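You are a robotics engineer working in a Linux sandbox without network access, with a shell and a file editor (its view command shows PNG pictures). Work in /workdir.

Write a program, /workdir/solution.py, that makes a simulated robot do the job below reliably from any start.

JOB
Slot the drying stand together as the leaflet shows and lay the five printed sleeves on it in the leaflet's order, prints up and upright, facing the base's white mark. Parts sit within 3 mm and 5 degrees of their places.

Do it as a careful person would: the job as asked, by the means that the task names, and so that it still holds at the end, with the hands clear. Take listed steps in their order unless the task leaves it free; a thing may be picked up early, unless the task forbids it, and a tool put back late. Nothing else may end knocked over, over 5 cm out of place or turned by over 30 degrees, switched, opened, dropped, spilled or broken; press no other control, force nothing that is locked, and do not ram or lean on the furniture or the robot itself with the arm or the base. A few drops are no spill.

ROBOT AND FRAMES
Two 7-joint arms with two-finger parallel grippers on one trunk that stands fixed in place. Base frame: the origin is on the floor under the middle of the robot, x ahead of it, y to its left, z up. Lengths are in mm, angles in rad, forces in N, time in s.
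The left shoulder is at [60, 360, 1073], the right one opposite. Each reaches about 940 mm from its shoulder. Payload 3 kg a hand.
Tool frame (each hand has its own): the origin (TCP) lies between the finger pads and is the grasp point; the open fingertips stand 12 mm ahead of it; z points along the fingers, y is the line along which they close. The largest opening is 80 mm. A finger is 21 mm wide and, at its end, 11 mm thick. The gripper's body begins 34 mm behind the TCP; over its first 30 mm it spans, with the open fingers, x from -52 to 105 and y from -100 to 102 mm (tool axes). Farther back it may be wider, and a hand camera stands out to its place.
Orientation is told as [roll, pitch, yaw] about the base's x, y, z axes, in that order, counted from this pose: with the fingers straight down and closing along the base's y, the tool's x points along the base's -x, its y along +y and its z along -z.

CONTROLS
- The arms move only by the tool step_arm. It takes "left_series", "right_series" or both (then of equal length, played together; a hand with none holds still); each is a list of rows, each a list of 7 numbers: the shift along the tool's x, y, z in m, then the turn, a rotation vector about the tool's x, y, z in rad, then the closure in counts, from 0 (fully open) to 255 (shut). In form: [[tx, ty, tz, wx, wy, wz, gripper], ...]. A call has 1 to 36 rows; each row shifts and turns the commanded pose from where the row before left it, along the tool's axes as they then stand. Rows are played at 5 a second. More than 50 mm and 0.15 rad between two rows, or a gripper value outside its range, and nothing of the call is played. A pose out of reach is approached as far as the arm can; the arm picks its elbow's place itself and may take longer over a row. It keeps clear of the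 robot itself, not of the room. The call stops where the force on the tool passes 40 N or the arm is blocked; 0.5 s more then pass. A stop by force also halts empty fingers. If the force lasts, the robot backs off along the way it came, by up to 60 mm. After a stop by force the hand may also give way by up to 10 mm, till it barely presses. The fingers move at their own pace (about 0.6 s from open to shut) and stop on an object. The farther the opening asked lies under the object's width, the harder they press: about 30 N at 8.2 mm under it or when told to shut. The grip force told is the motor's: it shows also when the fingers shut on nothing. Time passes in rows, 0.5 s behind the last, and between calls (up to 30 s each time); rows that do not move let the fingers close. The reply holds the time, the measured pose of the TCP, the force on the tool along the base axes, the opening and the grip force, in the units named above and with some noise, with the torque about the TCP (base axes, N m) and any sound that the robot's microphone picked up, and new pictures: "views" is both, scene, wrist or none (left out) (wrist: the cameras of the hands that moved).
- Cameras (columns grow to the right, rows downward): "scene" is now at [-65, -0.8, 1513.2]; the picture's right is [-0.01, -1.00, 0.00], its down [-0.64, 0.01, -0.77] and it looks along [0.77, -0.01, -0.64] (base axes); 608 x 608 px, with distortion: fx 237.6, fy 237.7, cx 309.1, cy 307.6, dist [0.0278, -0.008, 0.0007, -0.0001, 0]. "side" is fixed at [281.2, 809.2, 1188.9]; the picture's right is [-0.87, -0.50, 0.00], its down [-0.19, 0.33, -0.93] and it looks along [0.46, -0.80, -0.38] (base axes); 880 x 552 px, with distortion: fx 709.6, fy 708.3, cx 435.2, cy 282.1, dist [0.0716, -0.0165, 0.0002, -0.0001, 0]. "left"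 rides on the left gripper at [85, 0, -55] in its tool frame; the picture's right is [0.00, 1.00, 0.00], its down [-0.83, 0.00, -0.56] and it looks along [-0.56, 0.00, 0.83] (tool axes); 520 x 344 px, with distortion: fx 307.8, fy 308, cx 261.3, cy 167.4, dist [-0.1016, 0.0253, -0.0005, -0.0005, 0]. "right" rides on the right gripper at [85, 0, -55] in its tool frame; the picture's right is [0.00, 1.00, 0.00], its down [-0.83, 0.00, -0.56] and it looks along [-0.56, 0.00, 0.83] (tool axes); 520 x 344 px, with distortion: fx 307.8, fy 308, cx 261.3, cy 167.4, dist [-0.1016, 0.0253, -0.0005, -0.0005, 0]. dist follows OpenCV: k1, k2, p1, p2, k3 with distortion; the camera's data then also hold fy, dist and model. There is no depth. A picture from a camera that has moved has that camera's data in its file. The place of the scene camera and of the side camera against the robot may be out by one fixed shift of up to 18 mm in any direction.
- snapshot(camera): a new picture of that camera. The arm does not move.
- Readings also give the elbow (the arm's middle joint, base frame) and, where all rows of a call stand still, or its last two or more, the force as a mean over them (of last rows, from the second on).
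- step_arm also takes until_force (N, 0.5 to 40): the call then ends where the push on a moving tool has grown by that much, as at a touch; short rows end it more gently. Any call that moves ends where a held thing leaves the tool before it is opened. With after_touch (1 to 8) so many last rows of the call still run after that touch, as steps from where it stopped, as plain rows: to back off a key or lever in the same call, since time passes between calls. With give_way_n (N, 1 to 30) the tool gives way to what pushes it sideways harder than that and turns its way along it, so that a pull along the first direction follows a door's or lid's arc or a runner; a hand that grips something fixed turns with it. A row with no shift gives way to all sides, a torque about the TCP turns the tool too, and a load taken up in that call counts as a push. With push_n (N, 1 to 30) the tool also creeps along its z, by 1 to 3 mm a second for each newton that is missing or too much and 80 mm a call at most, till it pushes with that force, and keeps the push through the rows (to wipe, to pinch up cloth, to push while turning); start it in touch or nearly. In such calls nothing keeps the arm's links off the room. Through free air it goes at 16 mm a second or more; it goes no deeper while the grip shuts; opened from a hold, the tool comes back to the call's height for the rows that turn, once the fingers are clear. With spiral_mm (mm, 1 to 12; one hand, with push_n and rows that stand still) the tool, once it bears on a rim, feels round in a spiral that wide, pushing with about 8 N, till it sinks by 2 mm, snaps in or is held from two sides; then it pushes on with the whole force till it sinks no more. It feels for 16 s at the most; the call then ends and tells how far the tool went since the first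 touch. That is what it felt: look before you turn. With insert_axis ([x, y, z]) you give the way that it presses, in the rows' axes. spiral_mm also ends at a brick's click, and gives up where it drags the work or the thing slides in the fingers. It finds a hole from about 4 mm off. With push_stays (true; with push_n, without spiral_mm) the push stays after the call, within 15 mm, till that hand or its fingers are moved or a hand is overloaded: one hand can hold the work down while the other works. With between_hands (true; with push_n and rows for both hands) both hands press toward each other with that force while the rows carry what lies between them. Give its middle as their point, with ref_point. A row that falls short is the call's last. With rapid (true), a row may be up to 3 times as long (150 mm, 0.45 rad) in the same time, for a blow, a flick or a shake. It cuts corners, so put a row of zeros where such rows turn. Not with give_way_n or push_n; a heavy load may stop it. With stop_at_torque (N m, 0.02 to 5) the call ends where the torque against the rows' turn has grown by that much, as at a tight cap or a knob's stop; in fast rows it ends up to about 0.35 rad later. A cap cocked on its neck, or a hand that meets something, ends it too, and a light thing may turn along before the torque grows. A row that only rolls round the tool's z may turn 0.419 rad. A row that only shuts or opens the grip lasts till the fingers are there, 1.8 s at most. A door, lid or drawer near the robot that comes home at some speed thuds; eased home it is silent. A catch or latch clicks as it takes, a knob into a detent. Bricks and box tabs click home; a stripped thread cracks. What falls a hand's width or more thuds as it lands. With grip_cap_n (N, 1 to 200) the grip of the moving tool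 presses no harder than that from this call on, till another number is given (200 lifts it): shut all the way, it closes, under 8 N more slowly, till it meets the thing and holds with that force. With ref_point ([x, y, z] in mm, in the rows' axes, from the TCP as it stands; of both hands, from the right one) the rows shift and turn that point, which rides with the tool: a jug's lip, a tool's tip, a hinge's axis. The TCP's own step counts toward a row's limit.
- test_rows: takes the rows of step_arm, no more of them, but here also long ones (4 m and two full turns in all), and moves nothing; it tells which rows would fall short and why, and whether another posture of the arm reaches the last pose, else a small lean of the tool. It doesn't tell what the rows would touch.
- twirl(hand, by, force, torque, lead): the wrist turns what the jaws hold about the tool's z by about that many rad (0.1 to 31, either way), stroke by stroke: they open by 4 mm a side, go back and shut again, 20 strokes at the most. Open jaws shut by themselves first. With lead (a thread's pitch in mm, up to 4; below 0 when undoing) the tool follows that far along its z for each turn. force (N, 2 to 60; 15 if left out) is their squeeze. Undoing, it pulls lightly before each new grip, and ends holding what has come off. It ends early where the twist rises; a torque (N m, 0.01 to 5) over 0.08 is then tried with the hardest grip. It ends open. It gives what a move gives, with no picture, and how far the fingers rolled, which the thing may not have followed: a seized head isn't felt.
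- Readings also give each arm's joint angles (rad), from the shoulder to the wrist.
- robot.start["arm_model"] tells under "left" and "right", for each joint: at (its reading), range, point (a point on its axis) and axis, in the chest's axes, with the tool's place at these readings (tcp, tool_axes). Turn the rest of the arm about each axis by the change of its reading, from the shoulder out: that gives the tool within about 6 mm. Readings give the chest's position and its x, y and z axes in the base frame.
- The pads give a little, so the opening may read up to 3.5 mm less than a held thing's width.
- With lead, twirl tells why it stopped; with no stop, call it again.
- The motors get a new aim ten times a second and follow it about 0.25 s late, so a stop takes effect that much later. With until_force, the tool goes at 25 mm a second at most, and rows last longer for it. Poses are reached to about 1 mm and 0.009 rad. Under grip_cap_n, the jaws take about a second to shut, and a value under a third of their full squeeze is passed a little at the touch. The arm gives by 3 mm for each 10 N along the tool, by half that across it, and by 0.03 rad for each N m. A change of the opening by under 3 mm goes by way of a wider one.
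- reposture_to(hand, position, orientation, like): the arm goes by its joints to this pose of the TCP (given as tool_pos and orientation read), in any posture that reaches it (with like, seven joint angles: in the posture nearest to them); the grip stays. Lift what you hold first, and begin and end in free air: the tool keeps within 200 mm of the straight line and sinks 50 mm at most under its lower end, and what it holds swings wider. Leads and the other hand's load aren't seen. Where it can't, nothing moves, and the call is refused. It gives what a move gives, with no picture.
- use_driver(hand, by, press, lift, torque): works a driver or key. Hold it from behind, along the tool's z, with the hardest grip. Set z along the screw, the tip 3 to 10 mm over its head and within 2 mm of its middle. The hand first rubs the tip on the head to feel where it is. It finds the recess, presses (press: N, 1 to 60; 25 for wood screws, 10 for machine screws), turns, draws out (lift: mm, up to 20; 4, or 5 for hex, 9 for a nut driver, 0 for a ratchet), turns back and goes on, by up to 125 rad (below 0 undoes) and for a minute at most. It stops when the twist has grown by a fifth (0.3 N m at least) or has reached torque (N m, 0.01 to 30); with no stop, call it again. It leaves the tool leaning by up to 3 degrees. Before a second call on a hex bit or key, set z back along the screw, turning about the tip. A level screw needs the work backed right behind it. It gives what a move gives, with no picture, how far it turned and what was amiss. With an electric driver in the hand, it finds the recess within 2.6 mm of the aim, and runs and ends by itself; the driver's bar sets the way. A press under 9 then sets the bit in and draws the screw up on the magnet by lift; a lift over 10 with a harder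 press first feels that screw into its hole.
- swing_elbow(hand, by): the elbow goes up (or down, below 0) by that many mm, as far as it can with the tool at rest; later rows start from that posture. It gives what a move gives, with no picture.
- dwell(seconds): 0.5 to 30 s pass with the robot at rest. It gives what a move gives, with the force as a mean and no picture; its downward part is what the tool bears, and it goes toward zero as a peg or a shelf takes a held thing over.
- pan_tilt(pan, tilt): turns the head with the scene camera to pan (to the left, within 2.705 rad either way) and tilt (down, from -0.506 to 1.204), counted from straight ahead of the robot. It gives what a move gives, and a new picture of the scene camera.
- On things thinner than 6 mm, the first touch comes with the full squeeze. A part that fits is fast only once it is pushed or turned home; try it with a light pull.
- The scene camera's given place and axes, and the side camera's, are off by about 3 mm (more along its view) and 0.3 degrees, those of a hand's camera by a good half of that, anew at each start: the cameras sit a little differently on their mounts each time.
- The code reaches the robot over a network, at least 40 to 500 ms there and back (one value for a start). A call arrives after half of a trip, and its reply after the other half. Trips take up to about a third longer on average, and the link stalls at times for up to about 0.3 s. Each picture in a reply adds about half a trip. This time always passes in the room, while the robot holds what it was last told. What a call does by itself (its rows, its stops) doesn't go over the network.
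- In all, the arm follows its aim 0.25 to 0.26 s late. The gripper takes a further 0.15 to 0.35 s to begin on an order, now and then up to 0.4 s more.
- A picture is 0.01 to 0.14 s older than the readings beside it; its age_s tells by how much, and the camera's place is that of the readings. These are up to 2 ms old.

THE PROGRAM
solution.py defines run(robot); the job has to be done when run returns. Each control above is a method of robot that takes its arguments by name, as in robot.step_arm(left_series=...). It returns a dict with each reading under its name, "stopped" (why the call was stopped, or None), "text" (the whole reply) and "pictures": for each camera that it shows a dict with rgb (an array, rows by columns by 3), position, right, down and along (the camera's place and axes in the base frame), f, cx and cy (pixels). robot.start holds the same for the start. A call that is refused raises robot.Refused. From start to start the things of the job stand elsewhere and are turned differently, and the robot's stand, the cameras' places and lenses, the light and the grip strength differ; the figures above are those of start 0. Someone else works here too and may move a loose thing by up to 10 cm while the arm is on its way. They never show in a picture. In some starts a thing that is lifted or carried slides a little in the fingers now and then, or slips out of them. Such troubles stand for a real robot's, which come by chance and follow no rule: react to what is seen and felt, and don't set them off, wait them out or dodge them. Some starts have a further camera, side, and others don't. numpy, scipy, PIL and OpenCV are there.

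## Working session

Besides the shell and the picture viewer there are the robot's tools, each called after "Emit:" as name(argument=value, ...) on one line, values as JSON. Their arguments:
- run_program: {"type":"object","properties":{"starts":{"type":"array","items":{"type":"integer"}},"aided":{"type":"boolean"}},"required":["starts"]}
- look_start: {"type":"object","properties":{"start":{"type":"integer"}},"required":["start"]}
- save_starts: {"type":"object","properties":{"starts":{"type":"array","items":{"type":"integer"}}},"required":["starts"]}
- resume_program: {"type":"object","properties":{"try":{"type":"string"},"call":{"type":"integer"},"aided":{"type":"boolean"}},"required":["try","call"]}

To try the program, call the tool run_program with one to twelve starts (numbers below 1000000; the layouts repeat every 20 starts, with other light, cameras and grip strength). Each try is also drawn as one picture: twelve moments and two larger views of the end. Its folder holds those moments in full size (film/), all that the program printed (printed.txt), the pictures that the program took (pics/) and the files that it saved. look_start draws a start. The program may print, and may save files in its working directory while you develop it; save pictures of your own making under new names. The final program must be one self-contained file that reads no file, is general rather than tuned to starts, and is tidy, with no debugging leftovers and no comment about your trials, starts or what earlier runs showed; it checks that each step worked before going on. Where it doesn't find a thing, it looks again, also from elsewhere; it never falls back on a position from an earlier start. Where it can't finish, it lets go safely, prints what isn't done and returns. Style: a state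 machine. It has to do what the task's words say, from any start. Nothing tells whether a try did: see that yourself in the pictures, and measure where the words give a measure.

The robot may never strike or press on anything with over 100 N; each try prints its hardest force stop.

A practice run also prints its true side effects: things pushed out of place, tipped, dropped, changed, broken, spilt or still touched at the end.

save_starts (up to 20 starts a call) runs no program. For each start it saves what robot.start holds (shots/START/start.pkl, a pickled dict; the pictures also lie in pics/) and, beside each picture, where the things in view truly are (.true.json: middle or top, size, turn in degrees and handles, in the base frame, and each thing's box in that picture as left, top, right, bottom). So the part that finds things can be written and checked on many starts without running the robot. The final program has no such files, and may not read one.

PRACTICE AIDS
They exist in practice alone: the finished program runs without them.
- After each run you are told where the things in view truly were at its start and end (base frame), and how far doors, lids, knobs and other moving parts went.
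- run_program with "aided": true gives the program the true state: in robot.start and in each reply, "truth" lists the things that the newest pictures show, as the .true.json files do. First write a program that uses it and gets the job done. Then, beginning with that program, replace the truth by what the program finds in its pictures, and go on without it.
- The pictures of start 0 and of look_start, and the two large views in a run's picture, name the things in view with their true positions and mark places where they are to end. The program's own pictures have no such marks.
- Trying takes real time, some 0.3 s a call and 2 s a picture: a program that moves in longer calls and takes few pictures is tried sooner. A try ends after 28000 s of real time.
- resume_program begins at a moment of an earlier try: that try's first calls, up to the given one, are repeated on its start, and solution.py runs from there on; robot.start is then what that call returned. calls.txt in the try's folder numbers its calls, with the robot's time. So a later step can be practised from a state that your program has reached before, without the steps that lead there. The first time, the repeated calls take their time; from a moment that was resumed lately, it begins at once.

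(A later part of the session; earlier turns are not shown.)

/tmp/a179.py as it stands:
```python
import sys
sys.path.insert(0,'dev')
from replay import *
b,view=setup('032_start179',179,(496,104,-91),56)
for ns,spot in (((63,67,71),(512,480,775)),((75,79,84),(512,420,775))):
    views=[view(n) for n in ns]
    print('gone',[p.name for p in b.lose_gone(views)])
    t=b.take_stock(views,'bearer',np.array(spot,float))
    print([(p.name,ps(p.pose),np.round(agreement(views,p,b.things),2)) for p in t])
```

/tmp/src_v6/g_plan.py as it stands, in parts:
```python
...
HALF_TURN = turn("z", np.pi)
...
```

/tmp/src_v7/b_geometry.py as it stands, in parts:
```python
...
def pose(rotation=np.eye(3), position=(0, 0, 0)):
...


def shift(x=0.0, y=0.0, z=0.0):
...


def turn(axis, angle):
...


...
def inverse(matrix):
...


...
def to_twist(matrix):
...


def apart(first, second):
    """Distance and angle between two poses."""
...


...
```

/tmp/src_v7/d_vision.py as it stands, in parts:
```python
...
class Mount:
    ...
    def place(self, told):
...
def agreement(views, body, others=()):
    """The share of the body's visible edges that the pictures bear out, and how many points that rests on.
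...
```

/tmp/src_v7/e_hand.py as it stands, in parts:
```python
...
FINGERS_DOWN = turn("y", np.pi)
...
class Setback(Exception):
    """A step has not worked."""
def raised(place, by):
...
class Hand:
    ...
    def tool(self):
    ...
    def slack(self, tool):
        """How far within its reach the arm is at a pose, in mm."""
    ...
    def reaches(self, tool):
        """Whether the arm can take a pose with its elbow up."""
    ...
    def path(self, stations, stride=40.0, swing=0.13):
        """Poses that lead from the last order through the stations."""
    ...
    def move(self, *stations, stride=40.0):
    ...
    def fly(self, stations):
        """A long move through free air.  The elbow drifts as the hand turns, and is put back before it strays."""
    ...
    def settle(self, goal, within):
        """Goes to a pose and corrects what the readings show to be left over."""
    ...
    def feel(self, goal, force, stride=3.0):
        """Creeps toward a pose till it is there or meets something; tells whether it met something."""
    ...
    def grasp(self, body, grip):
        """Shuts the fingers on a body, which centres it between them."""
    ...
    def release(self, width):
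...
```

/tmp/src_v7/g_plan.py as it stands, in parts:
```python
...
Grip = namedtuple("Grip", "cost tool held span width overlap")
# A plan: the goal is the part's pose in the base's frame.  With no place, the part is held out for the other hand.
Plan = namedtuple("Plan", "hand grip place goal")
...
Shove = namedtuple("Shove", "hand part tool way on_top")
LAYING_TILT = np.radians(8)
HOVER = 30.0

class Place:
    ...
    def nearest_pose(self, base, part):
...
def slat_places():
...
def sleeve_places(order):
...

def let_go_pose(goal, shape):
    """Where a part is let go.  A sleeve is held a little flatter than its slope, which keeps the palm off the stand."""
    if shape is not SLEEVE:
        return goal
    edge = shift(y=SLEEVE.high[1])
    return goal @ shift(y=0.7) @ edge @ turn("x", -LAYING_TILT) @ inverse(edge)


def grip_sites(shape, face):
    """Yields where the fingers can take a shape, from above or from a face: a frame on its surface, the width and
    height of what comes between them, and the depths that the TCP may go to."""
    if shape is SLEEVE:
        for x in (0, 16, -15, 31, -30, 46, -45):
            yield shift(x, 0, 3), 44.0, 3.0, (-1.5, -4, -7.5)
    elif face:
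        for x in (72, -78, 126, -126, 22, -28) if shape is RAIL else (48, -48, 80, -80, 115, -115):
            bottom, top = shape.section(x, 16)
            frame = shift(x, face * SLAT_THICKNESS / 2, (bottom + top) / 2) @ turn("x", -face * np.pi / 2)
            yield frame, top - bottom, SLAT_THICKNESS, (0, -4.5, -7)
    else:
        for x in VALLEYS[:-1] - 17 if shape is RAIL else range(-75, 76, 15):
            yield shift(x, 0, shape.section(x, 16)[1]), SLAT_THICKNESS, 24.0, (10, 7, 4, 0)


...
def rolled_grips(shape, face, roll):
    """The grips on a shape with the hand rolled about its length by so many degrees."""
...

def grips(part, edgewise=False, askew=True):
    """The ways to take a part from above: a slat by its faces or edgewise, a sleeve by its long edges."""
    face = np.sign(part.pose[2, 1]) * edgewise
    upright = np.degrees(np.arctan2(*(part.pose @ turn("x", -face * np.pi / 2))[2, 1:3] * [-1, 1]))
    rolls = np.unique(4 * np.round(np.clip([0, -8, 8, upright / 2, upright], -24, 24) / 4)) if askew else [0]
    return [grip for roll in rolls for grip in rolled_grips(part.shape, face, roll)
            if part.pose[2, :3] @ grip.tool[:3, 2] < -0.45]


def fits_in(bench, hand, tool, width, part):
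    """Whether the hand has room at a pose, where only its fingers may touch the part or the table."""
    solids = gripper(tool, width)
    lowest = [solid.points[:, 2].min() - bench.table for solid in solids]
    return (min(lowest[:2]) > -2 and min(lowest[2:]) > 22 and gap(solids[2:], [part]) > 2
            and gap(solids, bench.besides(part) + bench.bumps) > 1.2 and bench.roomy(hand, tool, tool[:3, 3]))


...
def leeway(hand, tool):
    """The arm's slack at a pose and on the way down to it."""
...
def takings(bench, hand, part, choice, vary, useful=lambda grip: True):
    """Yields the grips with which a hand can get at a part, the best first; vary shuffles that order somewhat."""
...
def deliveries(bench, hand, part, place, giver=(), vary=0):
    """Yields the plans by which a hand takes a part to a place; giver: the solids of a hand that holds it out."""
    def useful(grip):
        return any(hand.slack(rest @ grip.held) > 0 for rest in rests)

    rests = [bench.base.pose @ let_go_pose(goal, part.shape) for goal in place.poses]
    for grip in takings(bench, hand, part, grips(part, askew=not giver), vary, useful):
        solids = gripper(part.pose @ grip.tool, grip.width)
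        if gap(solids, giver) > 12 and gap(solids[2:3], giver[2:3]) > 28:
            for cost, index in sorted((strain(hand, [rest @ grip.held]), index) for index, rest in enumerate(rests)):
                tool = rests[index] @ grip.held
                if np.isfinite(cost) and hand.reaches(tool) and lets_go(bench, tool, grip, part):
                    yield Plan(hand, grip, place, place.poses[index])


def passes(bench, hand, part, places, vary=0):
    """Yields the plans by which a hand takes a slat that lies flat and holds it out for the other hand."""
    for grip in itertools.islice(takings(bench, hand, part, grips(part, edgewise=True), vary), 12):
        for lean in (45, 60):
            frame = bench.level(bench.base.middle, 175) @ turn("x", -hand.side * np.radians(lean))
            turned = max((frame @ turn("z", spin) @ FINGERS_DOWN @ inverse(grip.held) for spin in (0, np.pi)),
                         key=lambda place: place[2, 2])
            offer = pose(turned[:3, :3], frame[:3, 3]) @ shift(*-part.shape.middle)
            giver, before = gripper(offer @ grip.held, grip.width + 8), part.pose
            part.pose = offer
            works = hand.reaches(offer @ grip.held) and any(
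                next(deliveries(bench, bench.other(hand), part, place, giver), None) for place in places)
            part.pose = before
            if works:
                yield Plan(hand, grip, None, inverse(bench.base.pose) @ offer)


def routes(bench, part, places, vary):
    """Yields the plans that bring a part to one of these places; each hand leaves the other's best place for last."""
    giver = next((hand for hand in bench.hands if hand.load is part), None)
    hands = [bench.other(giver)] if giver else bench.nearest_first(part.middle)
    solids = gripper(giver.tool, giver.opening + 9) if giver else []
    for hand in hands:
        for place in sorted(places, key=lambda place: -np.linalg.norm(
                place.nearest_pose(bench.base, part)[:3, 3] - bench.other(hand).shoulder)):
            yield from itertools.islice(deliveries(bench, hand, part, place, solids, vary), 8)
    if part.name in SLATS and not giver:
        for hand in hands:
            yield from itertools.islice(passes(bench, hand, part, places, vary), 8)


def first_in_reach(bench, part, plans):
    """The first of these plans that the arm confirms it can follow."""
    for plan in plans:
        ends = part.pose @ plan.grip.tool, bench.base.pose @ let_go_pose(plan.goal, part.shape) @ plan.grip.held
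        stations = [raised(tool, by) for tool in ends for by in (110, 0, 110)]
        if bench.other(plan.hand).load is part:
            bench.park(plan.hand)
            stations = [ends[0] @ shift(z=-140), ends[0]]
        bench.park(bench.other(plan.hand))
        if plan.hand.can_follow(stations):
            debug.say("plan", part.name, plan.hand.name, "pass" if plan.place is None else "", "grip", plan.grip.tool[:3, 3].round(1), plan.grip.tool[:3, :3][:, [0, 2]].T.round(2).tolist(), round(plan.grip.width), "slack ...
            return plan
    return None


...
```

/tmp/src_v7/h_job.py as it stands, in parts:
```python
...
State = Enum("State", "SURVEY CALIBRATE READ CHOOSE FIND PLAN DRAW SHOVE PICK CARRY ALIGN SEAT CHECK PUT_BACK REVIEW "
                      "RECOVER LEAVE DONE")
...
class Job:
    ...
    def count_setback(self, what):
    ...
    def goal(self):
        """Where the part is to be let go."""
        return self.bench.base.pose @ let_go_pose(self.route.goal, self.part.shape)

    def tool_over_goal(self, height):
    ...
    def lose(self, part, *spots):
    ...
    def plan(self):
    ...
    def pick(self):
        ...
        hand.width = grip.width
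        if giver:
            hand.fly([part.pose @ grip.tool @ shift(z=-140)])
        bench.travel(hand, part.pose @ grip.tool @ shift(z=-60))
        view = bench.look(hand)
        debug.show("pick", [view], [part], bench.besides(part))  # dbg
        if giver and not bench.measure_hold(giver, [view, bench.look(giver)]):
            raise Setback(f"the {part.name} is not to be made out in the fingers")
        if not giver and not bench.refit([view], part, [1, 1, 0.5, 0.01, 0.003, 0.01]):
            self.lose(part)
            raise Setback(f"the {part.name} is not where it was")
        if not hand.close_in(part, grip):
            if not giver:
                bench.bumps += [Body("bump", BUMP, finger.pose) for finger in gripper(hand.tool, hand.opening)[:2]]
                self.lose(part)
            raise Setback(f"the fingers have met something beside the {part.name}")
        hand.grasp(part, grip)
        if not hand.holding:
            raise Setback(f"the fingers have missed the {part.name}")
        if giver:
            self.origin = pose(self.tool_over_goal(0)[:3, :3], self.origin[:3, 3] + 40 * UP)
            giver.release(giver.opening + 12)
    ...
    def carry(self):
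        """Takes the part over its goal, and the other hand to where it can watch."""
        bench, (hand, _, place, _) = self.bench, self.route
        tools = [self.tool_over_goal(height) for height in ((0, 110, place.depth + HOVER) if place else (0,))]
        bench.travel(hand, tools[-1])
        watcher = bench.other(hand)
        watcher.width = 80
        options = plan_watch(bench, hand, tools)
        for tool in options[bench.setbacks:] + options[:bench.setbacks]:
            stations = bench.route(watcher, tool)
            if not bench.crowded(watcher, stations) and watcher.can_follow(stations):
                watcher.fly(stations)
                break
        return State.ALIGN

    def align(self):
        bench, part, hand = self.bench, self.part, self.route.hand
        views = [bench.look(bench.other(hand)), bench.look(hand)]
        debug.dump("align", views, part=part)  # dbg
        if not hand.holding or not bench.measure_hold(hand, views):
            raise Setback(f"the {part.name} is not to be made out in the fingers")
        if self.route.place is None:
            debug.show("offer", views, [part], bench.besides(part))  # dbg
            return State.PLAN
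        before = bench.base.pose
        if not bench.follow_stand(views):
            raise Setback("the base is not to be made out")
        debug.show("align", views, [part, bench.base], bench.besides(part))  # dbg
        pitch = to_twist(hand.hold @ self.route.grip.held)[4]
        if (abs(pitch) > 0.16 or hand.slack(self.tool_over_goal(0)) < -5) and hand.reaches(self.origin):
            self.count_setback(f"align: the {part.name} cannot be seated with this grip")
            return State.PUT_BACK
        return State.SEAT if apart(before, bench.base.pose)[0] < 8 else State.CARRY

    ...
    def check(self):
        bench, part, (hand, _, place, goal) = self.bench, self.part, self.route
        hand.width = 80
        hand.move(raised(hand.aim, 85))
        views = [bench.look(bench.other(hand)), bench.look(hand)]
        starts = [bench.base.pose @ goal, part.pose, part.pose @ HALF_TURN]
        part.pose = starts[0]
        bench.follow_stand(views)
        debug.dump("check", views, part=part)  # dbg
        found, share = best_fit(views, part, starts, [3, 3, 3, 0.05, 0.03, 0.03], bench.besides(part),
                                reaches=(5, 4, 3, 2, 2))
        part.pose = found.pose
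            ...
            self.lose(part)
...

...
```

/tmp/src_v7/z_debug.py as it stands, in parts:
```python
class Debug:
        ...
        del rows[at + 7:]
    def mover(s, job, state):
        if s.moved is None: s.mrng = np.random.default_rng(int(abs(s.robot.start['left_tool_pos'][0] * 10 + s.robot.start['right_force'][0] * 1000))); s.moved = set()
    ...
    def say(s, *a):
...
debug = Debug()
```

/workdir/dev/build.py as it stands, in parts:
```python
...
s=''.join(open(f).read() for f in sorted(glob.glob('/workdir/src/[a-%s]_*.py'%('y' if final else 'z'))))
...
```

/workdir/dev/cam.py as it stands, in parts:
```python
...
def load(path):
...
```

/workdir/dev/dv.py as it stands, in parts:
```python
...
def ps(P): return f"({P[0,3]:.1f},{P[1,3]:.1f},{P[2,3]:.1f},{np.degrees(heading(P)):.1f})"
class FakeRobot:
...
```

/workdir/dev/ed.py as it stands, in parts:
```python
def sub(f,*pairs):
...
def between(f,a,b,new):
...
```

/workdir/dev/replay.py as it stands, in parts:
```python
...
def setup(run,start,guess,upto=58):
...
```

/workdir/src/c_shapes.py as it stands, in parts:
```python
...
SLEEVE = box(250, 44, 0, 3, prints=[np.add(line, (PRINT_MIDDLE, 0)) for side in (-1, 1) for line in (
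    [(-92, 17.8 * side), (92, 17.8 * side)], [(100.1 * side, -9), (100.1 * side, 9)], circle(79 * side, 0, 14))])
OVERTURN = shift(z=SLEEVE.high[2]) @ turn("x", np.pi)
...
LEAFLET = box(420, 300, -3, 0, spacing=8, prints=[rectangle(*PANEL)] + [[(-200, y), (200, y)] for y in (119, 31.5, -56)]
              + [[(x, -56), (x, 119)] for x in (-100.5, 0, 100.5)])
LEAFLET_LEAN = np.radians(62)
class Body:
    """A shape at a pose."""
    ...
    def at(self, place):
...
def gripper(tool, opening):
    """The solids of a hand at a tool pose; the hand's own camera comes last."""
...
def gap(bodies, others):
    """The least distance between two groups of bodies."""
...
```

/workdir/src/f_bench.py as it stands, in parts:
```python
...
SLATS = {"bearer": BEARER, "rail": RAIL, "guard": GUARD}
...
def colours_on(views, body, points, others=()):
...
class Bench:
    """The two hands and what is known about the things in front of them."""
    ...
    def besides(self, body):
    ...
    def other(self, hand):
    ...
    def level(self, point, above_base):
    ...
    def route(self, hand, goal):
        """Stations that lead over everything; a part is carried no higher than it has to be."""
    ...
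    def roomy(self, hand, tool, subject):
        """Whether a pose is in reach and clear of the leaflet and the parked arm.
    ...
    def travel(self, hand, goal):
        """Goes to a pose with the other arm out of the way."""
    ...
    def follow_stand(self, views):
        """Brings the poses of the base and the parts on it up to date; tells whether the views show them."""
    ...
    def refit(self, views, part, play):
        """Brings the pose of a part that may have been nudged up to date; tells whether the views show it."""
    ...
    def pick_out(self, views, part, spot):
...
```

```bash
cd /workdir && python3 - <<'E'
import sys
sys.path.insert(0,'dev')
from ed import *
sub('g_plan.py',
'''# A plan: the goal is the part's pose in the base's frame.  With no place, the part is held out for the other hand.''',
'''# A plan: the goal is where the part is let go, in the base's frame.  With no place, it is held out for the other hand.''',
'''LAYING_TILT = np.radians(8)
''','''LAYING_TILTS = np.radians([8, 11, 14, 17, 20])
''',
'''def let_go_pose(goal, shape):''','''def let_go_pose(goal, shape, tilt=LAYING_TILTS[0]):''',
'''turn("x", -LAYING_TILT) @ inverse(edge)
''','''turn("x", -tilt) @ inverse(edge)


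def roomy_goal(bench, hand, place):
    """The goal that leaves the palm room over the stand, for a part as it really sits in the fingers."""
    def room(goal):
        palm = gripper(bench.base.pose @ goal @ inverse(hand.hold), hand.opening)[2:]
        return min(gap(palm, bench.besides(hand.load)), 3)

    seat = inverse(bench.base.pose) @ place.nearest_pose(bench.base, hand.load)
    return max((let_go_pose(seat, place.shape, tilt) for tilt in LAYING_TILTS), key=room)
''',
'''    """Yields where the fingers can take a shape, from above or from a face: a frame on its surface, the width and
    height of what comes between them, and the depths that the TCP may go to."""''',
'''    """Yields where the fingers can take a shape from a face, counted in quarter turns from its top: a frame on its
    surface, the width and height of what comes between them, and the depths that the TCP may go to."""''',
'''            yield shift(x, 0, 3), 44.0, 3.0, (-1.5, -4, -7.5)''',
'''            yield (OVERTURN if face else np.eye(4)) @ shift(x, 0, 3), 44.0, 3.0, (-1.5, -4, -7.5)''',
'''    def useful(grip):
        return any(hand.slack(rest @ grip.held) > 0 for rest in rests)

    rests = [bench.base.pose @ let_go_pose(goal, part.shape) for goal in place.poses]
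''','''    def useful(grip):
        return any(hand.slack(rest @ grip.held) > 0 for rest in rests)

    goals = [let_go_pose(goal, part.shape) for goal in place.poses]
    rests = [bench.base.pose @ goal for goal in goals]
''',
'''yield Plan(hand, grip, place, place.poses[index])''','''yield Plan(hand, grip, place, goals[index])''',
'''    if part.name in SLATS and not giver:
''','''    if not giver:
''',
'''bench.base.pose @ let_go_pose(plan.goal, part.shape) @ plan.grip.held''','''bench.base.pose @ plan.goal @ plan.grip.held''')
between('g_plan.py','def grips(part, edgewise','def fits_in','''def grips(part, overturned=False, askew=True):
    """The ways to take a part: a slat by its faces, or edgewise if it lies flat; a sleeve by its long edges.

    A sleeve is taken askew only as far as it lies askew, for it tends to roll on between the fingers.
    """
    face = (2 if part.shape is SLEEVE else np.sign(part.pose[2, 1])) * overturned
    if not askew:
        return rolled_grips(part.shape, face, 0)
    upright = np.degrees(np.arctan2(*(part.pose @ turn("x", -face * np.pi / 2))[2, 1:3] * [-1, 1]))
    rolls = [0, upright / 2, upright] + ([upright / 4] if part.shape is SLEEVE else [-8, 8])
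    return [grip for roll in np.unique(4 * np.round(np.clip(rolls, -24, 24) / 4))
            for grip in rolled_grips(part.shape, face, roll) if part.pose[2, :3] @ grip.tool[:3, 2] < -0.45]


''')
between('g_plan.py','def passes(bench','def routes','''def offers(bench, hand, part, grip):
    """Yields poses in which a hand may hold a part out: a slat upright, a sleeve with its print to the other hand."""
    stances = ([(90, spin, 240) for spin in (60, 75, 45, 240, 90, 0)] if part.shape is SLEEVE
               else [(lean, spin, 175) for lean in (45, 60) for spin in (0, 180)])
    for lean, spin, height in stances:
        frame = bench.level(bench.base.middle, height) @ turn("x", -hand.side * np.radians(lean))
        turned = frame @ turn("z", hand.side * np.radians(spin)) @ FINGERS_DOWN @ inverse(grip.held)
        offer = pose(turned[:3, :3], frame[:3, 3]) @ shift(*-part.shape.middle)
        if (part.shape is SLEEVE or offer[2, 2] > 0) and hand.reaches(offer @ grip.held):
            yield offer


def passes(bench, hand, part, places, vary=0):
    """Yields the plans by which a hand takes a part that lies overturned and holds it out for the other hand."""
    def taken_over(offer, giver):
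        before, part.pose = part.pose, offer
        works = any(next(deliveries(bench, bench.other(hand), part, place, giver), None) for place in places)
        part.pose = before
        return works

    for grip in itertools.islice(takings(bench, hand, part, grips(part, overturned=True), vary), 12):
        for offer in offers(bench, hand, part, grip):
            # A sleeve's back does not tell which way round its print is.
            ways = [offer, offer @ HALF_TURN] if part.shape is SLEEVE else [offer]
            if all(taken_over(way, gripper(offer @ grip.held, grip.width + 8)) for way in ways):
                yield Plan(hand, grip, None, inverse(bench.base.pose) @ offer)


''')
sub('h_job.py',
'''        return self.bench.base.pose @ let_go_pose(self.route.goal, self.part.shape)''','''        return self.bench.base.pose @ self.route.goal''',
'''        pitch = to_twist(hand.hold @ self.route.grip.held)[4]
''','''        self.route = self.route._replace(goal=roomy_goal(bench, hand, self.route.place))
        debug.say("goal tilt", debug.ps(self.goal))  # dbg
        pitch = to_twist(hand.hold @ self.route.grip.held)[4]
''',
'''(hand, _, place, goal) = self.bench, self.part, self.route''','''(hand, _, place, _) = self.bench, self.part, self.route''',
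'''starts = [bench.base.pose @ goal, part.pose, part.pose @ HALF_TURN]''','''starts = [place.nearest_pose(bench.base, part), part.pose, part.pose @ HALF_TURN]''',
'''        if not giver and not bench.refit(''','''        if giver and apart(hand.tool, part.pose @ grip.tool)[1] > 1:
            self.count_setback(f"pick: the {part.name} is the other way round")
            return State.PLAN
        if not giver and not bench.refit(''')
E
cat > /tmp/b180.py <<'E'
import sys,time
sys.path.insert(0,'dev')
from replay import *
b,view=setup('032_start180',180,(730,-10,-4),56)
debug.f=open('/tmp/dbg.txt','w'); debug.show=debug.dump=lambda *a,**k:None
b.base.pose=shift(724,-11,767)@turn('z',np.radians(-4))
pl=slat_places()+sleeve_places(['blue','red','purple','green','orange'])
b.fixed=[Body(p.name,p.shape,b.base.pose@p.poses[0]) for p in pl[:9]]
b.leaflet=Body('leaflet',LEAFLET,shift(1108,-20,873)@turn('z',np.radians(-94))@turn('x',LEAFLET_LEAN))
b.loose=[Body(n,SLEEVE,shift(x,y,758)@turn('z',np.radians(-93))) for n,x,y in (('orange',737,-323),('green',639,-319))]
keep=list(b.loose)
for ns in ((552,555,558,561),(565,568,571,574),(577,580,583,586)):
    b.loose=list(keep)
    views=[view(n) for n in ns]; t=time.time()
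    b.follow_stand(views)
    part=Body('purple',SLEEVE,shift(830,-200,860)@turn('z',-1))
    f=b.pick_out(views,part,np.array([830,-200,860.]))
    print(f and (debug.ps(f.pose),agreement(views,f,b.things)),round(time.time()-t))
    if f:
        back=colours_on(views,f,[(x,y,0) for x in range(-100,101,10) for y in (-12,0,12)],b.things); print(np.percentile(back.min(1)/back.max(1),[5,50]),np.percentile(back.min(1),[5,50]),np.percentile([v.rgb.max(axis=2) for v in views],95))
debug.f.flush()
E
python3 /tmp/b180.py; grep "sought" /tmp/dbg.txt; python3 /tmp/a179.py | tail -8 | cut -c1-700
```

```text
base (730.6,-10.0,766.6,-3.7) [np.float64(1.0), np.float64(0.99), np.float64(0.9), np.float64(1.0), np.float64(1.0), np.float64(1.0), np.float64(0.9), np.float64(0.99), np.float64(1.0), np.float64(0.83), np.float64(0.9)]
('(855.9,-246.3,761.8|-64.4,174.7)', (np.float64(0.9392065687529363), np.float64(499.80591914893034))) 18
   sought purple (855.9,-246.3,761.8|-64.4,174.7) 0.92 500
   inspect []
[('guard', '(511.7,481.3,748.9,-0.1)', array([  0.74, 814.41])), ('guard', '(511.8,518.1,748.7,-0.0)', array([  0.78, 781.92])), ('bearer', '(511.4,373.9,748.7,-0.0)', array([  0.79, 853.45])), ('rail', '(512.0,445.9,749.1,-0.1)', array([   0.85, 1024.7 ])), ('rail', '(511.8,410.2,749.1,-0.0)', array([  0.82, 951.84])), ('bearer', '(511.3,337.7,748.6,-0.0)', array([  0.81, 736.63])), ('bearer', '(511.5,301.6,748.4,-0.1)', array([  0.79, 647.82]))]
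   gone []
gone []
   inspect []
   inspect []
   inspect []
[]Traceback (most recent call last):
  File "/tmp/b180.py", line 20, in <module>
    back=colours_on(views,f,[(x,y,0) for x in range(-100,101,10) for y in (-12,0,12)],b.things); print(np.percentile(back.min(1)/back.max(1),[5,50]),np.percentile(back.min(1),[5,50]),np.percentile([v.rgb.max(axis=2) for v in views],95))
                                                                                                       ~~~~~~~~~~~~~^^^^^^^^^^^^^^^^^^^^^^^^^^^^^^^^
    return _quantile_unchecked(
        a, q, axis, out, overwrite_input, method, keepdims, weights)
    return _ureduce(a,
                    func=_quantile_ureduce_func,
    ...<5 lines>...
                    overwrite_input=overwrite_input,
                    method=method)
    r = func(a, **kwargs)
    result = _quantile(arr,
                       quantiles=q,
    ...<2 lines>...
                       out=out,
                       weights=wgt)
    slices_having_nans = np.isnan(arr[-1, ...])
                                  ~~~^^^^^^^^^
IndexError: index -1 is out of bounds for axis 0 with size 0
```

```bash
cd /workdir && sed -i 's/for y in (-12,0,12)\],b.things)/for y in (-12,0,12)],b.besides(f))/' /tmp/b180.py && python3 /tmp/b180.py; cat > /tmp/c180.py <<'E'
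import sys,time
sys.path.insert(0,'dev')
from dv import *
debug.f=open('/tmp/dbg.txt','w')
r=pickle.load(open('shots/180/start.pkl','rb'))
pl=slat_places()+sleeve_places(['blue','red','purple','green','orange'])
rng=np.random.default_rng(int(sys.argv[1]))
x,y,yaw=[(470,60,-88),(595,150,-92),(497,-46,-86),(724,-11,-4),(560,0,88)][int(sys.argv[1])]
for k in range(4):
    b=Bench(FakeRobot(r)); b.park=lambda h:None
    b.base.pose=shift(x,y,767)@turn('z',np.radians(yaw))
    n=7+rng.integers(0,5)
    b.fixed=[Body(p.name,p.shape,b.base.pose@p.poses[0]) for p in pl[:n]]
    b.leaflet=Body('leaflet',LEAFLET,shift(x+320,y,873)@turn('z',np.radians(-90))@turn('x',LEAFLET_LEAN))
    part=Body(pl[n].name,SLEEVE,shift(x+rng.uniform(-60,60),y-330+rng.uniform(-30,30),rng.choice([740,758]))@turn('z',rng.uniform(-3,3))@OVERTURN); b.loose=[part]
    t=time.time(); p=next(routes(b,part,[pl[n]],0),None)
    print((x,y,yaw),part.name,debug.ps(part.pose),p and (p.hand.name,p.grip.tool[:3,3].round(),(b.base.pose@p.goal@p.grip.held)[:3,0].round(2)),round(time.time()-t,1),flush=True)
E
for i in 0 1 2 3 4; do (OMP_NUM_THREADS=1 timeout 500 python3 /tmp/c180.py $i > /tmp/c$i.txt 2>&1 &) ; done; sleep 150; cat /tmp/c[0-4].txt
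```

```text
base (730.6,-10.0,766.6,-3.7) [np.float64(1.0), np.float64(0.99), np.float64(0.9), np.float64(1.0), np.float64(1.0), np.float64(1.0), np.float64(0.9), np.float64(0.99), np.float64(1.0), np.float64(0.83), np.float64(0.9)]
('(855.9,-246.3,761.8|-64.4,174.7)', (np.float64(0.9392065687529363), np.float64(499.80591914893034))) 18
[0.908 0.914] [188.096 205.799] 236.0
('(855.8,-246.3,761.7|-64.4,174.7)', (np.float64(0.9402259152705854), np.float64(504.7330249825977))) 15
[0.909 0.915] [181.352 209.729] 242.0
('(855.7,-246.2,761.6|115.5,174.8)', (np.float64(0.9385926983413053), np.float64(484.19186475776985))) 17
[0.908 0.914] [182.149 202.312] 236.0
(470, 60, -88) orange (442.4,-297.5,761.0|-166.2,180.0) ('right', array([16., -0., -2.]), array([-0.5 ,  0.  ,  0.87])) 1.0
(470, 60, -88) blue (519.5,-263.6,761.0|78.9,180.0) ('right', array([ 0., -0., -2.]), array([-0.5 ,  0.  ,  0.87])) 2.4
(470, 60, -88) green (522.2,-251.0,761.0|-170.9,180.0) ('right', array([16., -0., -2.]), array([-0.5 ,  0.  ,  0.87])) 0.5
(470, 60, -88) red (414.0,-256.2,761.0|-111.5,180.0) ('right', array([16., -0., -2.]), array([-0.5 ,  0.  ,  0.87])) 0.3
(595, 150, -92) purple (649.1,-201.4,761.0|154.2,180.0) ('right', array([16., -0., -2.]), array([-0.5 ,  0.  ,  0.87])) 1.0
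(595, 150, -92) red (585.8,-160.3,743.0|-31.2,180.0) ('right', array([ 0., -0., -8.]), array([-0.5 ,  0.  ,  0.87])) 2.8
(595, 150, -92) green (538.3,-164.8,761.0|13.1,180.0) ('right', array([ 0., -0., -2.]), array([-0.5 ,  0.  ,  0.87])) 0.5
(595, 150, -92) orange (629.6,-191.8,743.0|-16.0,180.0) ('right', array([ 0., -0., -8.]), array([-0.5 ,  0.  ,  0.87])) 0.5
(497, -46, -86) orange (472.8,-357.1,743.0|-140.3,180.0) ('right', array([16., -0., -8.]), array([-0.5 ,  0.  ,  0.87])) 0.9
(497, -46, -86) red (524.4,-394.7,761.0|-152.9,180.0) ('right', array([16., -0., -2.]), array([-0.5 ,  0.  ,  0.87])) 0.7
(497, -46, -86) purple (515.9,-372.3,743.0|-120.3,180.0) ('right', array([16., -0., -8.]), array([-0.5 ,  0.  ,  0.87])) 0.7
(497, -46, -86) green (517.3,-380.6,743.0|45.8,180.0) ('right', array([ 0., -0., -8.]), array([-0.5 ,  0.  ,  0.87])) 1.2
(724, -11, -4) orange (692.4,-322.9,743.0|28.2,180.0) ('right', array([ 0., -0., -8.]), array([-0.5 ,  0.  ,  0.87])) 0.9
(724, -11, -4) blue (716.0,-342.3,743.0|-117.0,180.0) ('right', array([16., -0., -8.]), array([-0.5 ,  0.  ,  0.87])) 0.7
(724, -11, -4) green (677.6,-347.5,761.0|5.8,180.0) ('right', array([ 0., -0., -2.]), array([-0.5 ,  0.  ,  0.87])) 0.4
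(724, -11, -4) purple (734.4,-326.7,743.0|156.9,180.0) ('right', array([16., -0., -8.]), array([-0.5 ,  0.  ,  0.87])) 1.0
(560, 0, 88) green (561.4,-301.4,761.0|-144.1,180.0) ('right', array([16., -0., -2.]), array([-0.5 ,  0.  ,  0.87])) 1.1
(560, 0, 88) purple (545.2,-311.9,761.0|-111.9,180.0) ('right', array([16., -0., -2.]), array([-0.5 ,  0.  ,  0.87])) 0.9
(560, 0, 88) green (565.3,-305.9,761.0|-7.9,180.0) ('right', array([ 0., -0., -2.]), array([-0.5 ,  0.  ,  0.87])) 0.7
(560, 0, 88) orange (594.7,-301.0,743.0|-44.8,180.0) ('right', array([ 0., -0., -8.]), array([-0.5 ,  0.  ,  0.87])) 0.7
```

```bash
cd /workdir && python3 - <<'E'
import sys
sys.path.insert(0,'dev')
from ed import *
sub('h_job.py','''        tools = [self.tool_over_goal(height) for height in''','''        debug.flip(self)  # dbg
        tools = [self.tool_over_goal(height) for height in''')
sub('z_debug.py','''    def mover(s''','''    FLIP = 0.3; flipped = None
    def flip(s, job):
        b, part, hand = job.bench, job.part, job.route.hand
        if not s.FLIP or part.shape is not SLEEVE or job.route.place is None: return
        if s.flipped is None: s.frng = np.random.default_rng(int(abs(s.robot.start['left_tool_pos'][0] * 10 + s.robot.start['right_force'][0] * 1000))); s.flipped = set(); s.ffirst = s.frng.integers(7, 11)
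        n = len(b.fixed); r = s.frng
        if n < s.ffirst or n in s.flipped: return
        first = not s.flipped; s.flipped.add(n)
        if not first and r.random() > s.FLIP: return
        taker = b.other(hand); s.say('INJECT flip', part.name)
        offer = next(offers(b, hand, part, job.route.grip._replace(held=inverse(hand.hold))))
        b.travel(hand, offer @ inverse(hand.hold))
        x = inverse(hand.hold)[0, 3]; x += -40 if x > 5 else 40
        g = next(g for g in (OVERTURN @ shift(x, 0, 4.5) @ turn('z', f) @ FINGERS_DOWN for f in (0, np.pi)) if taker.reaches(part.pose @ g))
        t = part.pose @ g; taker.width = 58
        taker.fly([t @ shift(z=-140)]); taker.move(t @ shift(z=-30)); taker.settle(t @ shift(z=-25), 1.0); taker.feel(t, 5)
        taker.grasp(part, Grip(0, g, g, 44., 58, 10))
        hand.release(hand.opening + 12); hand.move(hand.aim @ shift(z=-30), hand.aim @ shift(z=-130), stride=15)
        for _ in range(200):
            side = r.choice([-1, -1, -1, 0, 1, 1]); c = b.base.middle + [r.uniform(-60, 60), side * r.uniform(230, 330), 0]; c[2] = 850 if side == 0 else 800
            t = shift(*c) @ turn('z', r.uniform(-3, 3)) @ FINGERS_DOWN
            if b.roomy(taker, t, c) and leeway(taker, t) > 10 and gap(gripper(t, 60) + [part.at(t @ taker.hold)], b.besides(part)) > 5: break
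        b.travel(taker, t); taker.release(60); taker.move(raised(t, 60))
        part.pose = part.pose @ OVERTURN @ shift(*r.normal(0, 25, 2))
        job.lose(part)
        raise Setback('injected flip')
    def mover(s''')
E
python3 dev/build.py
```

```text
2183 lines
```

Emit:
run_program(starts=[180,161,162,163,164,178], aided=true)

```text
start 180: the program ran to its end; ended at 1383 s after 642 calls; force stops 0; side effects: none; picture: runs/036_start180/film.png
truly, at the start (base frame, mm): stand base middle [730.0, -10.0, 753.0], turned -4.0 degrees; cross bearer middle [762.0, 274.0, 772.0], turned 0.0 degrees; cross bearer middle [762.0, 238.0, 772.0], turned 0.0 degrees; cross bearer middle [762.0, 202.0, 772.0], turned 0.0 degrees; toothed rail middle [762.0, 346.0, 776.0], turned 0.0 degrees; side guard middle [762.0, 418.0, 776.0], turned 0.0 degrees; toothed rail middle [762.0, 310.0, 776.0], turned 0.0 degrees; side guard middle [762.0, 382.0, 776.0], turned 0.0 degrees; orange printed sleeve middle [842.0, -330.0, 759.0], turned -93.0 degrees; green printed sleeve middle [639.0, -319.0, 759.0], turned -93.0 degrees; purple printed sleeve middle [910.0, -334.0, 759.0], turned -93.0 degrees; red printed sleeve middle [774.0, -326.0, 759.0], turned -93.0 degrees; blue printed sleeve middle [707.0, -322.0, 759.0], turned -93.0 degrees; sleeve board middle [774.0, -326.0, 749.0], turned -93.0 degrees; slat board middle [762.0, 310.0, 749.0], turned -90.0 degrees
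truly, at the end (base frame, mm): stand base middle [725.0, -8.0, 753.0], turned -3.0 degrees; cross bearer middle [720.0, -108.0, 779.0], turned -3.0 degrees; cross bearer middle [726.0, -8.0, 779.0], turned -3.0 degrees; cross bearer middle [730.0, 92.0, 779.0], turned -3.0 degrees; toothed rail middle [795.0, -11.0, 803.0], turned 87.0 degrees; side guard middle [858.0, -14.0, 803.0], turned -93.0 degrees; toothed rail middle [655.0, -4.0, 803.0], turned 87.0 degrees; side guard middle [593.0, -1.0, 803.0], turned -93.0 degrees; orange printed sleeve middle [720.0, -104.0, 821.0], turned -3.0 degrees; green printed sleeve middle [724.0, -54.0, 821.0], turned -3.0 degrees; purple printed sleeve middle [725.0, -4.0, 821.0], turned -3.0 degrees; red printed sleeve middle [728.0, 45.0, 821.0], turned -3.0 degrees; blue printed sleeve middle [731.0, 95.0, 821.0], turned -3.0 degrees
carry: the bearer has left the fingers
carry: the bearer has left the fingers
shove: the orange has to be moved
shove: the orange has to be moved
shove: the purple has to be moved
carry: the right arm has not arrived: None
shove: the green has to be moved
shove: the green has to be moved
all done

start 161: the program ran to its end; ended at 930 s after 461 calls; force stops 0; side effects: none; picture: runs/036_start161/film.png
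truly, at the start (base frame, mm): stand base middle [459.0, 39.0, 753.0], turned -91.0 degrees; cross bearer middle [462.0, 324.0, 772.0], turned 0.0 degrees; cross bearer middle [462.0, 288.0, 772.0], turned 0.0 degrees; cross bearer middle [462.0, 252.0, 772.0], turned 0.0 degrees; toothed rail middle [462.0, 396.0, 776.0], turned 0.0 degrees; side guard middle [462.0, 468.0, 776.0], turned 0.0 degrees; toothed rail middle [462.0, 360.0, 776.0], turned 0.0 degrees; side guard middle [462.0, 432.0, 776.0], turned 0.0 degrees; orange printed sleeve middle [528.0, -263.0, 759.0], turned -90.0 degrees; green printed sleeve middle [324.0, -263.0, 759.0], turned -90.0 degrees; purple printed sleeve middle [596.0, -263.0, 759.0], turned -90.0 degrees; red printed sleeve middle [460.0, -263.0, 759.0], turned -90.0 degrees; blue printed sleeve middle [392.0, -263.0, 759.0], turned -90.0 degrees; sleeve board middle [460.0, -263.0, 749.0], turned -90.0 degrees; slat board middle [462.0, 360.0, 749.0], turned -90.0 degrees; leaflet middle [798.0, 75.0, 873.0], turned -92.0 degrees
truly, at the end (base frame, mm): stand base middle [459.0, 39.0, 753.0], turned -91.0 degrees; cross bearer middle [359.0, 41.0, 779.0], turned -91.0 degrees; cross bearer middle [459.0, 39.0, 779.0], turned -91.0 degrees; cross bearer middle [559.0, 37.0, 779.0], turned -91.0 degrees; toothed rail middle [457.0, -31.0, 803.0], turned -1.0 degrees; side guard middle [456.0, -94.0, 803.0], turned -1.0 degrees; toothed rail middle [460.0, 109.0, 803.0], turned -1.0 degrees; side guard middle [462.0, 172.0, 803.0], turned -1.0 degrees; orange printed sleeve middle [362.0, 41.0, 821.0], turned -91.0 degrees; green printed sleeve middle [412.0, 39.0, 821.0], turned -91.0 degrees; purple printed sleeve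 middle [462.0, 39.0, 821.0], turned -91.0 degrees; red printed sleeve middle [512.0, 38.0, 821.0], turned -91.0 degrees; blue printed sleeve middle [562.0, 36.0, 821.0], turned -91.0 degrees; slat board middle [462.0, 360.0, 749.0], turned -90.0 degrees; sleeve board middle [460.0, -263.0, 749.0], turned -90.0 degrees
carry: the left arm has not arrived: None
carry: the left arm has not arrived: None
all done

start 162: the program ran to its end; ended at 784 s after 523 calls; force stops 0; side effects: none; picture: runs/036_start162/film.png
truly, at the start (base frame, mm): stand base middle [503.0, 105.0, 753.0], turned -90.0 degrees; cross bearer middle [522.0, 373.0, 772.0], turned -2.0 degrees; cross bearer middle [521.0, 337.0, 772.0], turned -2.0 degrees; cross bearer middle [519.0, 301.0, 772.0], turned -2.0 degrees; toothed rail middle [525.0, 445.0, 776.0], turned -2.0 degrees; side guard middle [527.0, 517.0, 776.0], turned -2.0 degrees; toothed rail middle [523.0, 409.0, 776.0], turned -2.0 degrees; side guard middle [526.0, 481.0, 776.0], turned -2.0 degrees; orange printed sleeve middle [600.0, -211.0, 759.0], turned -95.0 degrees; green printed sleeve middle [397.0, -193.0, 759.0], turned -95.0 degrees; purple printed sleeve middle [668.0, -217.0, 759.0], turned -95.0 degrees; red printed sleeve middle [532.0, -205.0, 759.0], turned -95.0 degrees; blue printed sleeve middle [465.0, -199.0, 759.0], turned -95.0 degrees; sleeve board middle [532.0, -205.0, 749.0], turned -95.0 degrees; slat board middle [523.0, 409.0, 749.0], turned -92.0 degrees; leaflet middle [840.0, 79.0, 873.0], turned -88.0 degrees
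truly, at the end (base frame, mm): stand base middle [502.0, 106.0, 753.0], turned -90.0 degrees; cross bearer middle [402.0, 105.0, 779.0], turned -90.0 degrees; cross bearer middle [502.0, 106.0, 779.0], turned -90.0 degrees; cross bearer middle [602.0, 107.0, 779.0], turned -90.0 degrees; toothed rail middle [503.0, 36.0, 803.0], turned 0.0 degrees; side guard middle [503.0, -27.0, 803.0], turned 0.0 degrees; toothed rail middle [502.0, 176.0, 803.0], turned 0.0 degrees; side guard middle [501.0, 239.0, 803.0], turned 0.0 degrees; orange printed sleeve middle [600.0, -211.0, 759.0], turned -95.0 degrees; green printed sleeve middle [553.0, 325.0, 760.0], turned -13.0 degrees; purple printed sleeve middle [506.0, 105.0, 821.0], turned -90.0 degrees; red printed sleeve middle [556.0, 105.0, 821.0], turned -90.0 degrees; blue printed sleeve middle [606.0, 105.0, 821.0], turned -90.0 degrees; slat board middle [523.0, 409.0, 749.0], turned -92.0 degrees; sleeve board middle [532.0, -205.0, 749.0], turned -95.0 degrees
carry: the purple has left the fingers
carry: the left arm has not arrived: None
carry: the left arm has not arrived: None
plan: the green cannot be taken to its place
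carry: the left arm has not arrived: None
carry: the left arm has not arrived: None
carry: the left arm has not arrived: None
carry: the left arm has not arrived: None
carry: the left arm has not arrived: None
carry: the left arm has not arrived: None
carry: the left arm has not arrived: None
carry: the left arm has not arrived: None
carry: the left arm has not arrived: None
too many setbacks in a row
not done: green, orange

start 163: the program ran to its end; ended at 1004 s after 558 calls; force stops 0; side effects: none; picture: runs/036_start163/film.png
truly, at the start (base frame, mm): stand base middle [598.0, -50.0, 753.0], turned -91.0 degrees; cross bearer middle [621.0, 224.0, 772.0], turned 0.0 degrees; cross bearer middle [621.0, 188.0, 772.0], turned 0.0 degrees; cross bearer middle [620.0, 152.0, 772.0], turned 0.0 degrees; toothed rail middle [621.0, 296.0, 776.0], turned 0.0 degrees; side guard middle [621.0, 368.0, 776.0], turned 0.0 degrees; toothed rail middle [621.0, 260.0, 776.0], turned 0.0 degrees; side guard middle [621.0, 332.0, 776.0], turned 0.0 degrees; orange printed sleeve middle [682.0, -378.0, 759.0], turned -87.0 degrees; green printed sleeve middle [478.0, -390.0, 759.0], turned -87.0 degrees; purple printed sleeve middle [750.0, -375.0, 759.0], turned -87.0 degrees; red printed sleeve middle [614.0, -382.0, 759.0], turned -87.0 degrees; blue printed sleeve middle [546.0, -386.0, 759.0], turned -87.0 degrees; slat board middle [621.0, 260.0, 749.0], turned -90.0 degrees; sleeve board middle [614.0, -382.0, 749.0], turned -87.0 degrees; leaflet middle [928.0, -23.0, 873.0], turned -92.0 degrees
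truly, at the end (base frame, mm): stand base middle [598.0, -50.0, 753.0], turned -91.0 degrees; cross bearer middle [498.0, -49.0, 779.0], turned -91.0 degrees; cross bearer middle [598.0, -51.0, 779.0], turned -91.0 degrees; cross bearer middle [698.0, -52.0, 779.0], turned -91.0 degrees; toothed rail middle [597.0, -120.0, 803.0], turned -1.0 degrees; side guard middle [596.0, -184.0, 803.0], turned -1.0 degrees; toothed rail middle [600.0, 19.0, 803.0], turned -1.0 degrees; side guard middle [600.0, 83.0, 803.0], turned -1.0 degrees; orange printed sleeve middle [682.0, -378.0, 759.0], turned -87.0 degrees; green printed sleeve middle [630.0, 156.0, 803.0], turned -58.0 degrees; purple printed sleeve middle [602.0, -51.0, 821.0], turned -91.0 degrees; red printed sleeve middle [652.0, -52.0, 821.0], turned -91.0 degrees; blue printed sleeve middle [702.0, -53.0, 821.0], turned -91.0 degrees; sleeve board middle [614.0, -382.0, 749.0], turned -87.0 degrees
carry: injected flip
carry: the left arm has not arrived: None
carry: the left arm has not arrived: None
plan: the green cannot be taken to its place
carry: the left arm has not arrived: None
carry: the left arm has not arrived: None
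carry: the left arm has not arrived: None
carry: the left arm has not arrived: None
carry: the left arm has not arrived: None
carry: the left arm has not arrived: None
carry: the left arm has not arrived: None
carry: the left arm has not arrived: None
carry: the left arm has not arrived: None
too many setbacks in a row
not done: green, orange

start 164: the program ran to its end; ended at 899 s after 536 calls; force stops 0; side effects: none; picture: runs/036_start164/film.png
truly, at the start (base frame, mm): stand base middle [671.0, 104.0, 753.0], turned -88.0 degrees; cross bearer middle [677.0, 369.0, 772.0], turned 0.0 degrees; cross bearer middle [677.0, 333.0, 772.0], turned 0.0 degrees; cross bearer middle [677.0, 297.0, 772.0], turned 0.0 degrees; toothed rail middle [676.0, 441.0, 776.0], turned 0.0 degrees; side guard middle [676.0, 512.0, 776.0], turned 0.0 degrees; toothed rail middle [676.0, 405.0, 776.0], turned 0.0 degrees; side guard middle [676.0, 476.0, 776.0], turned 0.0 degrees; orange printed sleeve middle [725.0, -235.0, 759.0], turned -90.0 degrees; green printed sleeve middle [521.0, -235.0, 759.0], turned -90.0 degrees; purple printed sleeve middle [793.0, -235.0, 759.0], turned -90.0 degrees; red printed sleeve middle [657.0, -235.0, 759.0], turned -90.0 degrees; blue printed sleeve middle [589.0, -235.0, 759.0], turned -90.0 degrees; sleeve board middle [657.0, -235.0, 749.0], turned -90.0 degrees
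truly, at the end (base frame, mm): stand base middle [671.0, 104.0, 753.0], turned -88.0 degrees; cross bearer middle [571.0, 99.0, 779.0], turned -88.0 degrees; cross bearer middle [671.0, 103.0, 779.0], turned -88.0 degrees; cross bearer middle [771.0, 108.0, 779.0], turned -88.0 degrees; toothed rail middle [674.0, 33.0, 803.0], turned 2.0 degrees; side guard middle [677.0, -30.0, 803.0], turned 3.0 degrees; toothed rail middle [668.0, 173.0, 803.0], turned 2.0 degrees; side guard middle [665.0, 236.0, 803.0], turned 2.0 degrees; orange printed sleeve middle [574.0, 98.0, 821.0], turned -88.0 degrees; green printed sleeve middle [624.0, 101.0, 821.0], turned -88.0 degrees; purple printed sleeve middle [674.0, 103.0, 821.0], turned -88.0 degrees; red printed sleeve middle [724.0, 106.0, 821.0], turned -88.0 degrees; blue printed sleeve middle [774.0, 107.0, 821.0], turned -88.0 degrees
pick: the rail has left the fingers
carry: injected flip
carry: the red has left the fingers
shove: the red has to be moved
carry: the right arm has not arrived: None
all done

start 178: the program ran to its end; ended at 1367 s after 745 calls; force stops 1, the hardest at 40 N; side effects: none; picture: runs/036_start178/film.png
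truly, at the start (base frame, mm): stand base middle [574.0, 60.0, 753.0], turned 88.0 degrees; cross bearer middle [612.0, 324.0, 772.0], turned 0.0 degrees; cross bearer middle [612.0, 288.0, 772.0], turned 0.0 degrees; cross bearer middle [612.0, 252.0, 772.0], turned 0.0 degrees; toothed rail middle [612.0, 396.0, 776.0], turned 0.0 degrees; side guard middle [612.0, 468.0, 776.0], turned 0.0 degrees; toothed rail middle [612.0, 360.0, 776.0], turned 0.0 degrees; side guard middle [612.0, 432.0, 776.0], turned 0.0 degrees; orange printed sleeve middle [691.0, -281.0, 759.0], turned -90.0 degrees; green printed sleeve middle [487.0, -282.0, 759.0], turned -90.0 degrees; purple printed sleeve middle [759.0, -280.0, 759.0], turned -90.0 degrees; red printed sleeve middle [623.0, -281.0, 759.0], turned -90.0 degrees; blue printed sleeve middle [555.0, -282.0, 759.0], turned -90.0 degrees; sleeve board middle [623.0, -281.0, 749.0], turned -90.0 degrees; slat board middle [612.0, 360.0, 749.0], turned -90.0 degrees
truly, at the end (base frame, mm): stand base middle [574.0, 60.0, 753.0], turned 88.0 degrees; cross bearer middle [474.0, 63.0, 779.0], turned -92.0 degrees; cross bearer middle [574.0, 60.0, 779.0], turned -92.0 degrees; cross bearer middle [674.0, 56.0, 779.0], turned -92.0 degrees; toothed rail middle [571.0, -11.0, 803.0], turned 178.0 degrees; side guard middle [570.0, -74.0, 803.0], turned -2.0 degrees; toothed rail middle [576.0, 129.0, 803.0], turned 178.0 degrees; side guard middle [578.0, 192.0, 803.0], turned -2.0 degrees; orange printed sleeve middle [670.0, 56.0, 821.0], turned 88.0 degrees; green printed sleeve middle [620.0, 59.0, 821.0], turned 88.0 degrees; purple printed sleeve middle [570.0, 60.0, 821.0], turned 88.0 degrees; red printed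 sleeve middle [520.0, 61.0, 821.0], turned 88.0 degrees; blue printed sleeve middle [470.0, 63.0, 821.0], turned 88.0 degrees; slat board middle [612.0, 360.0, 749.0], turned -90.0 degrees
carry: injected flip
carry: injected flip
carry: injected flip
pick: the fingers have met something beside the orange
check: the orange is not seen to sit in its place
shove: the orange has to be moved
all done
```

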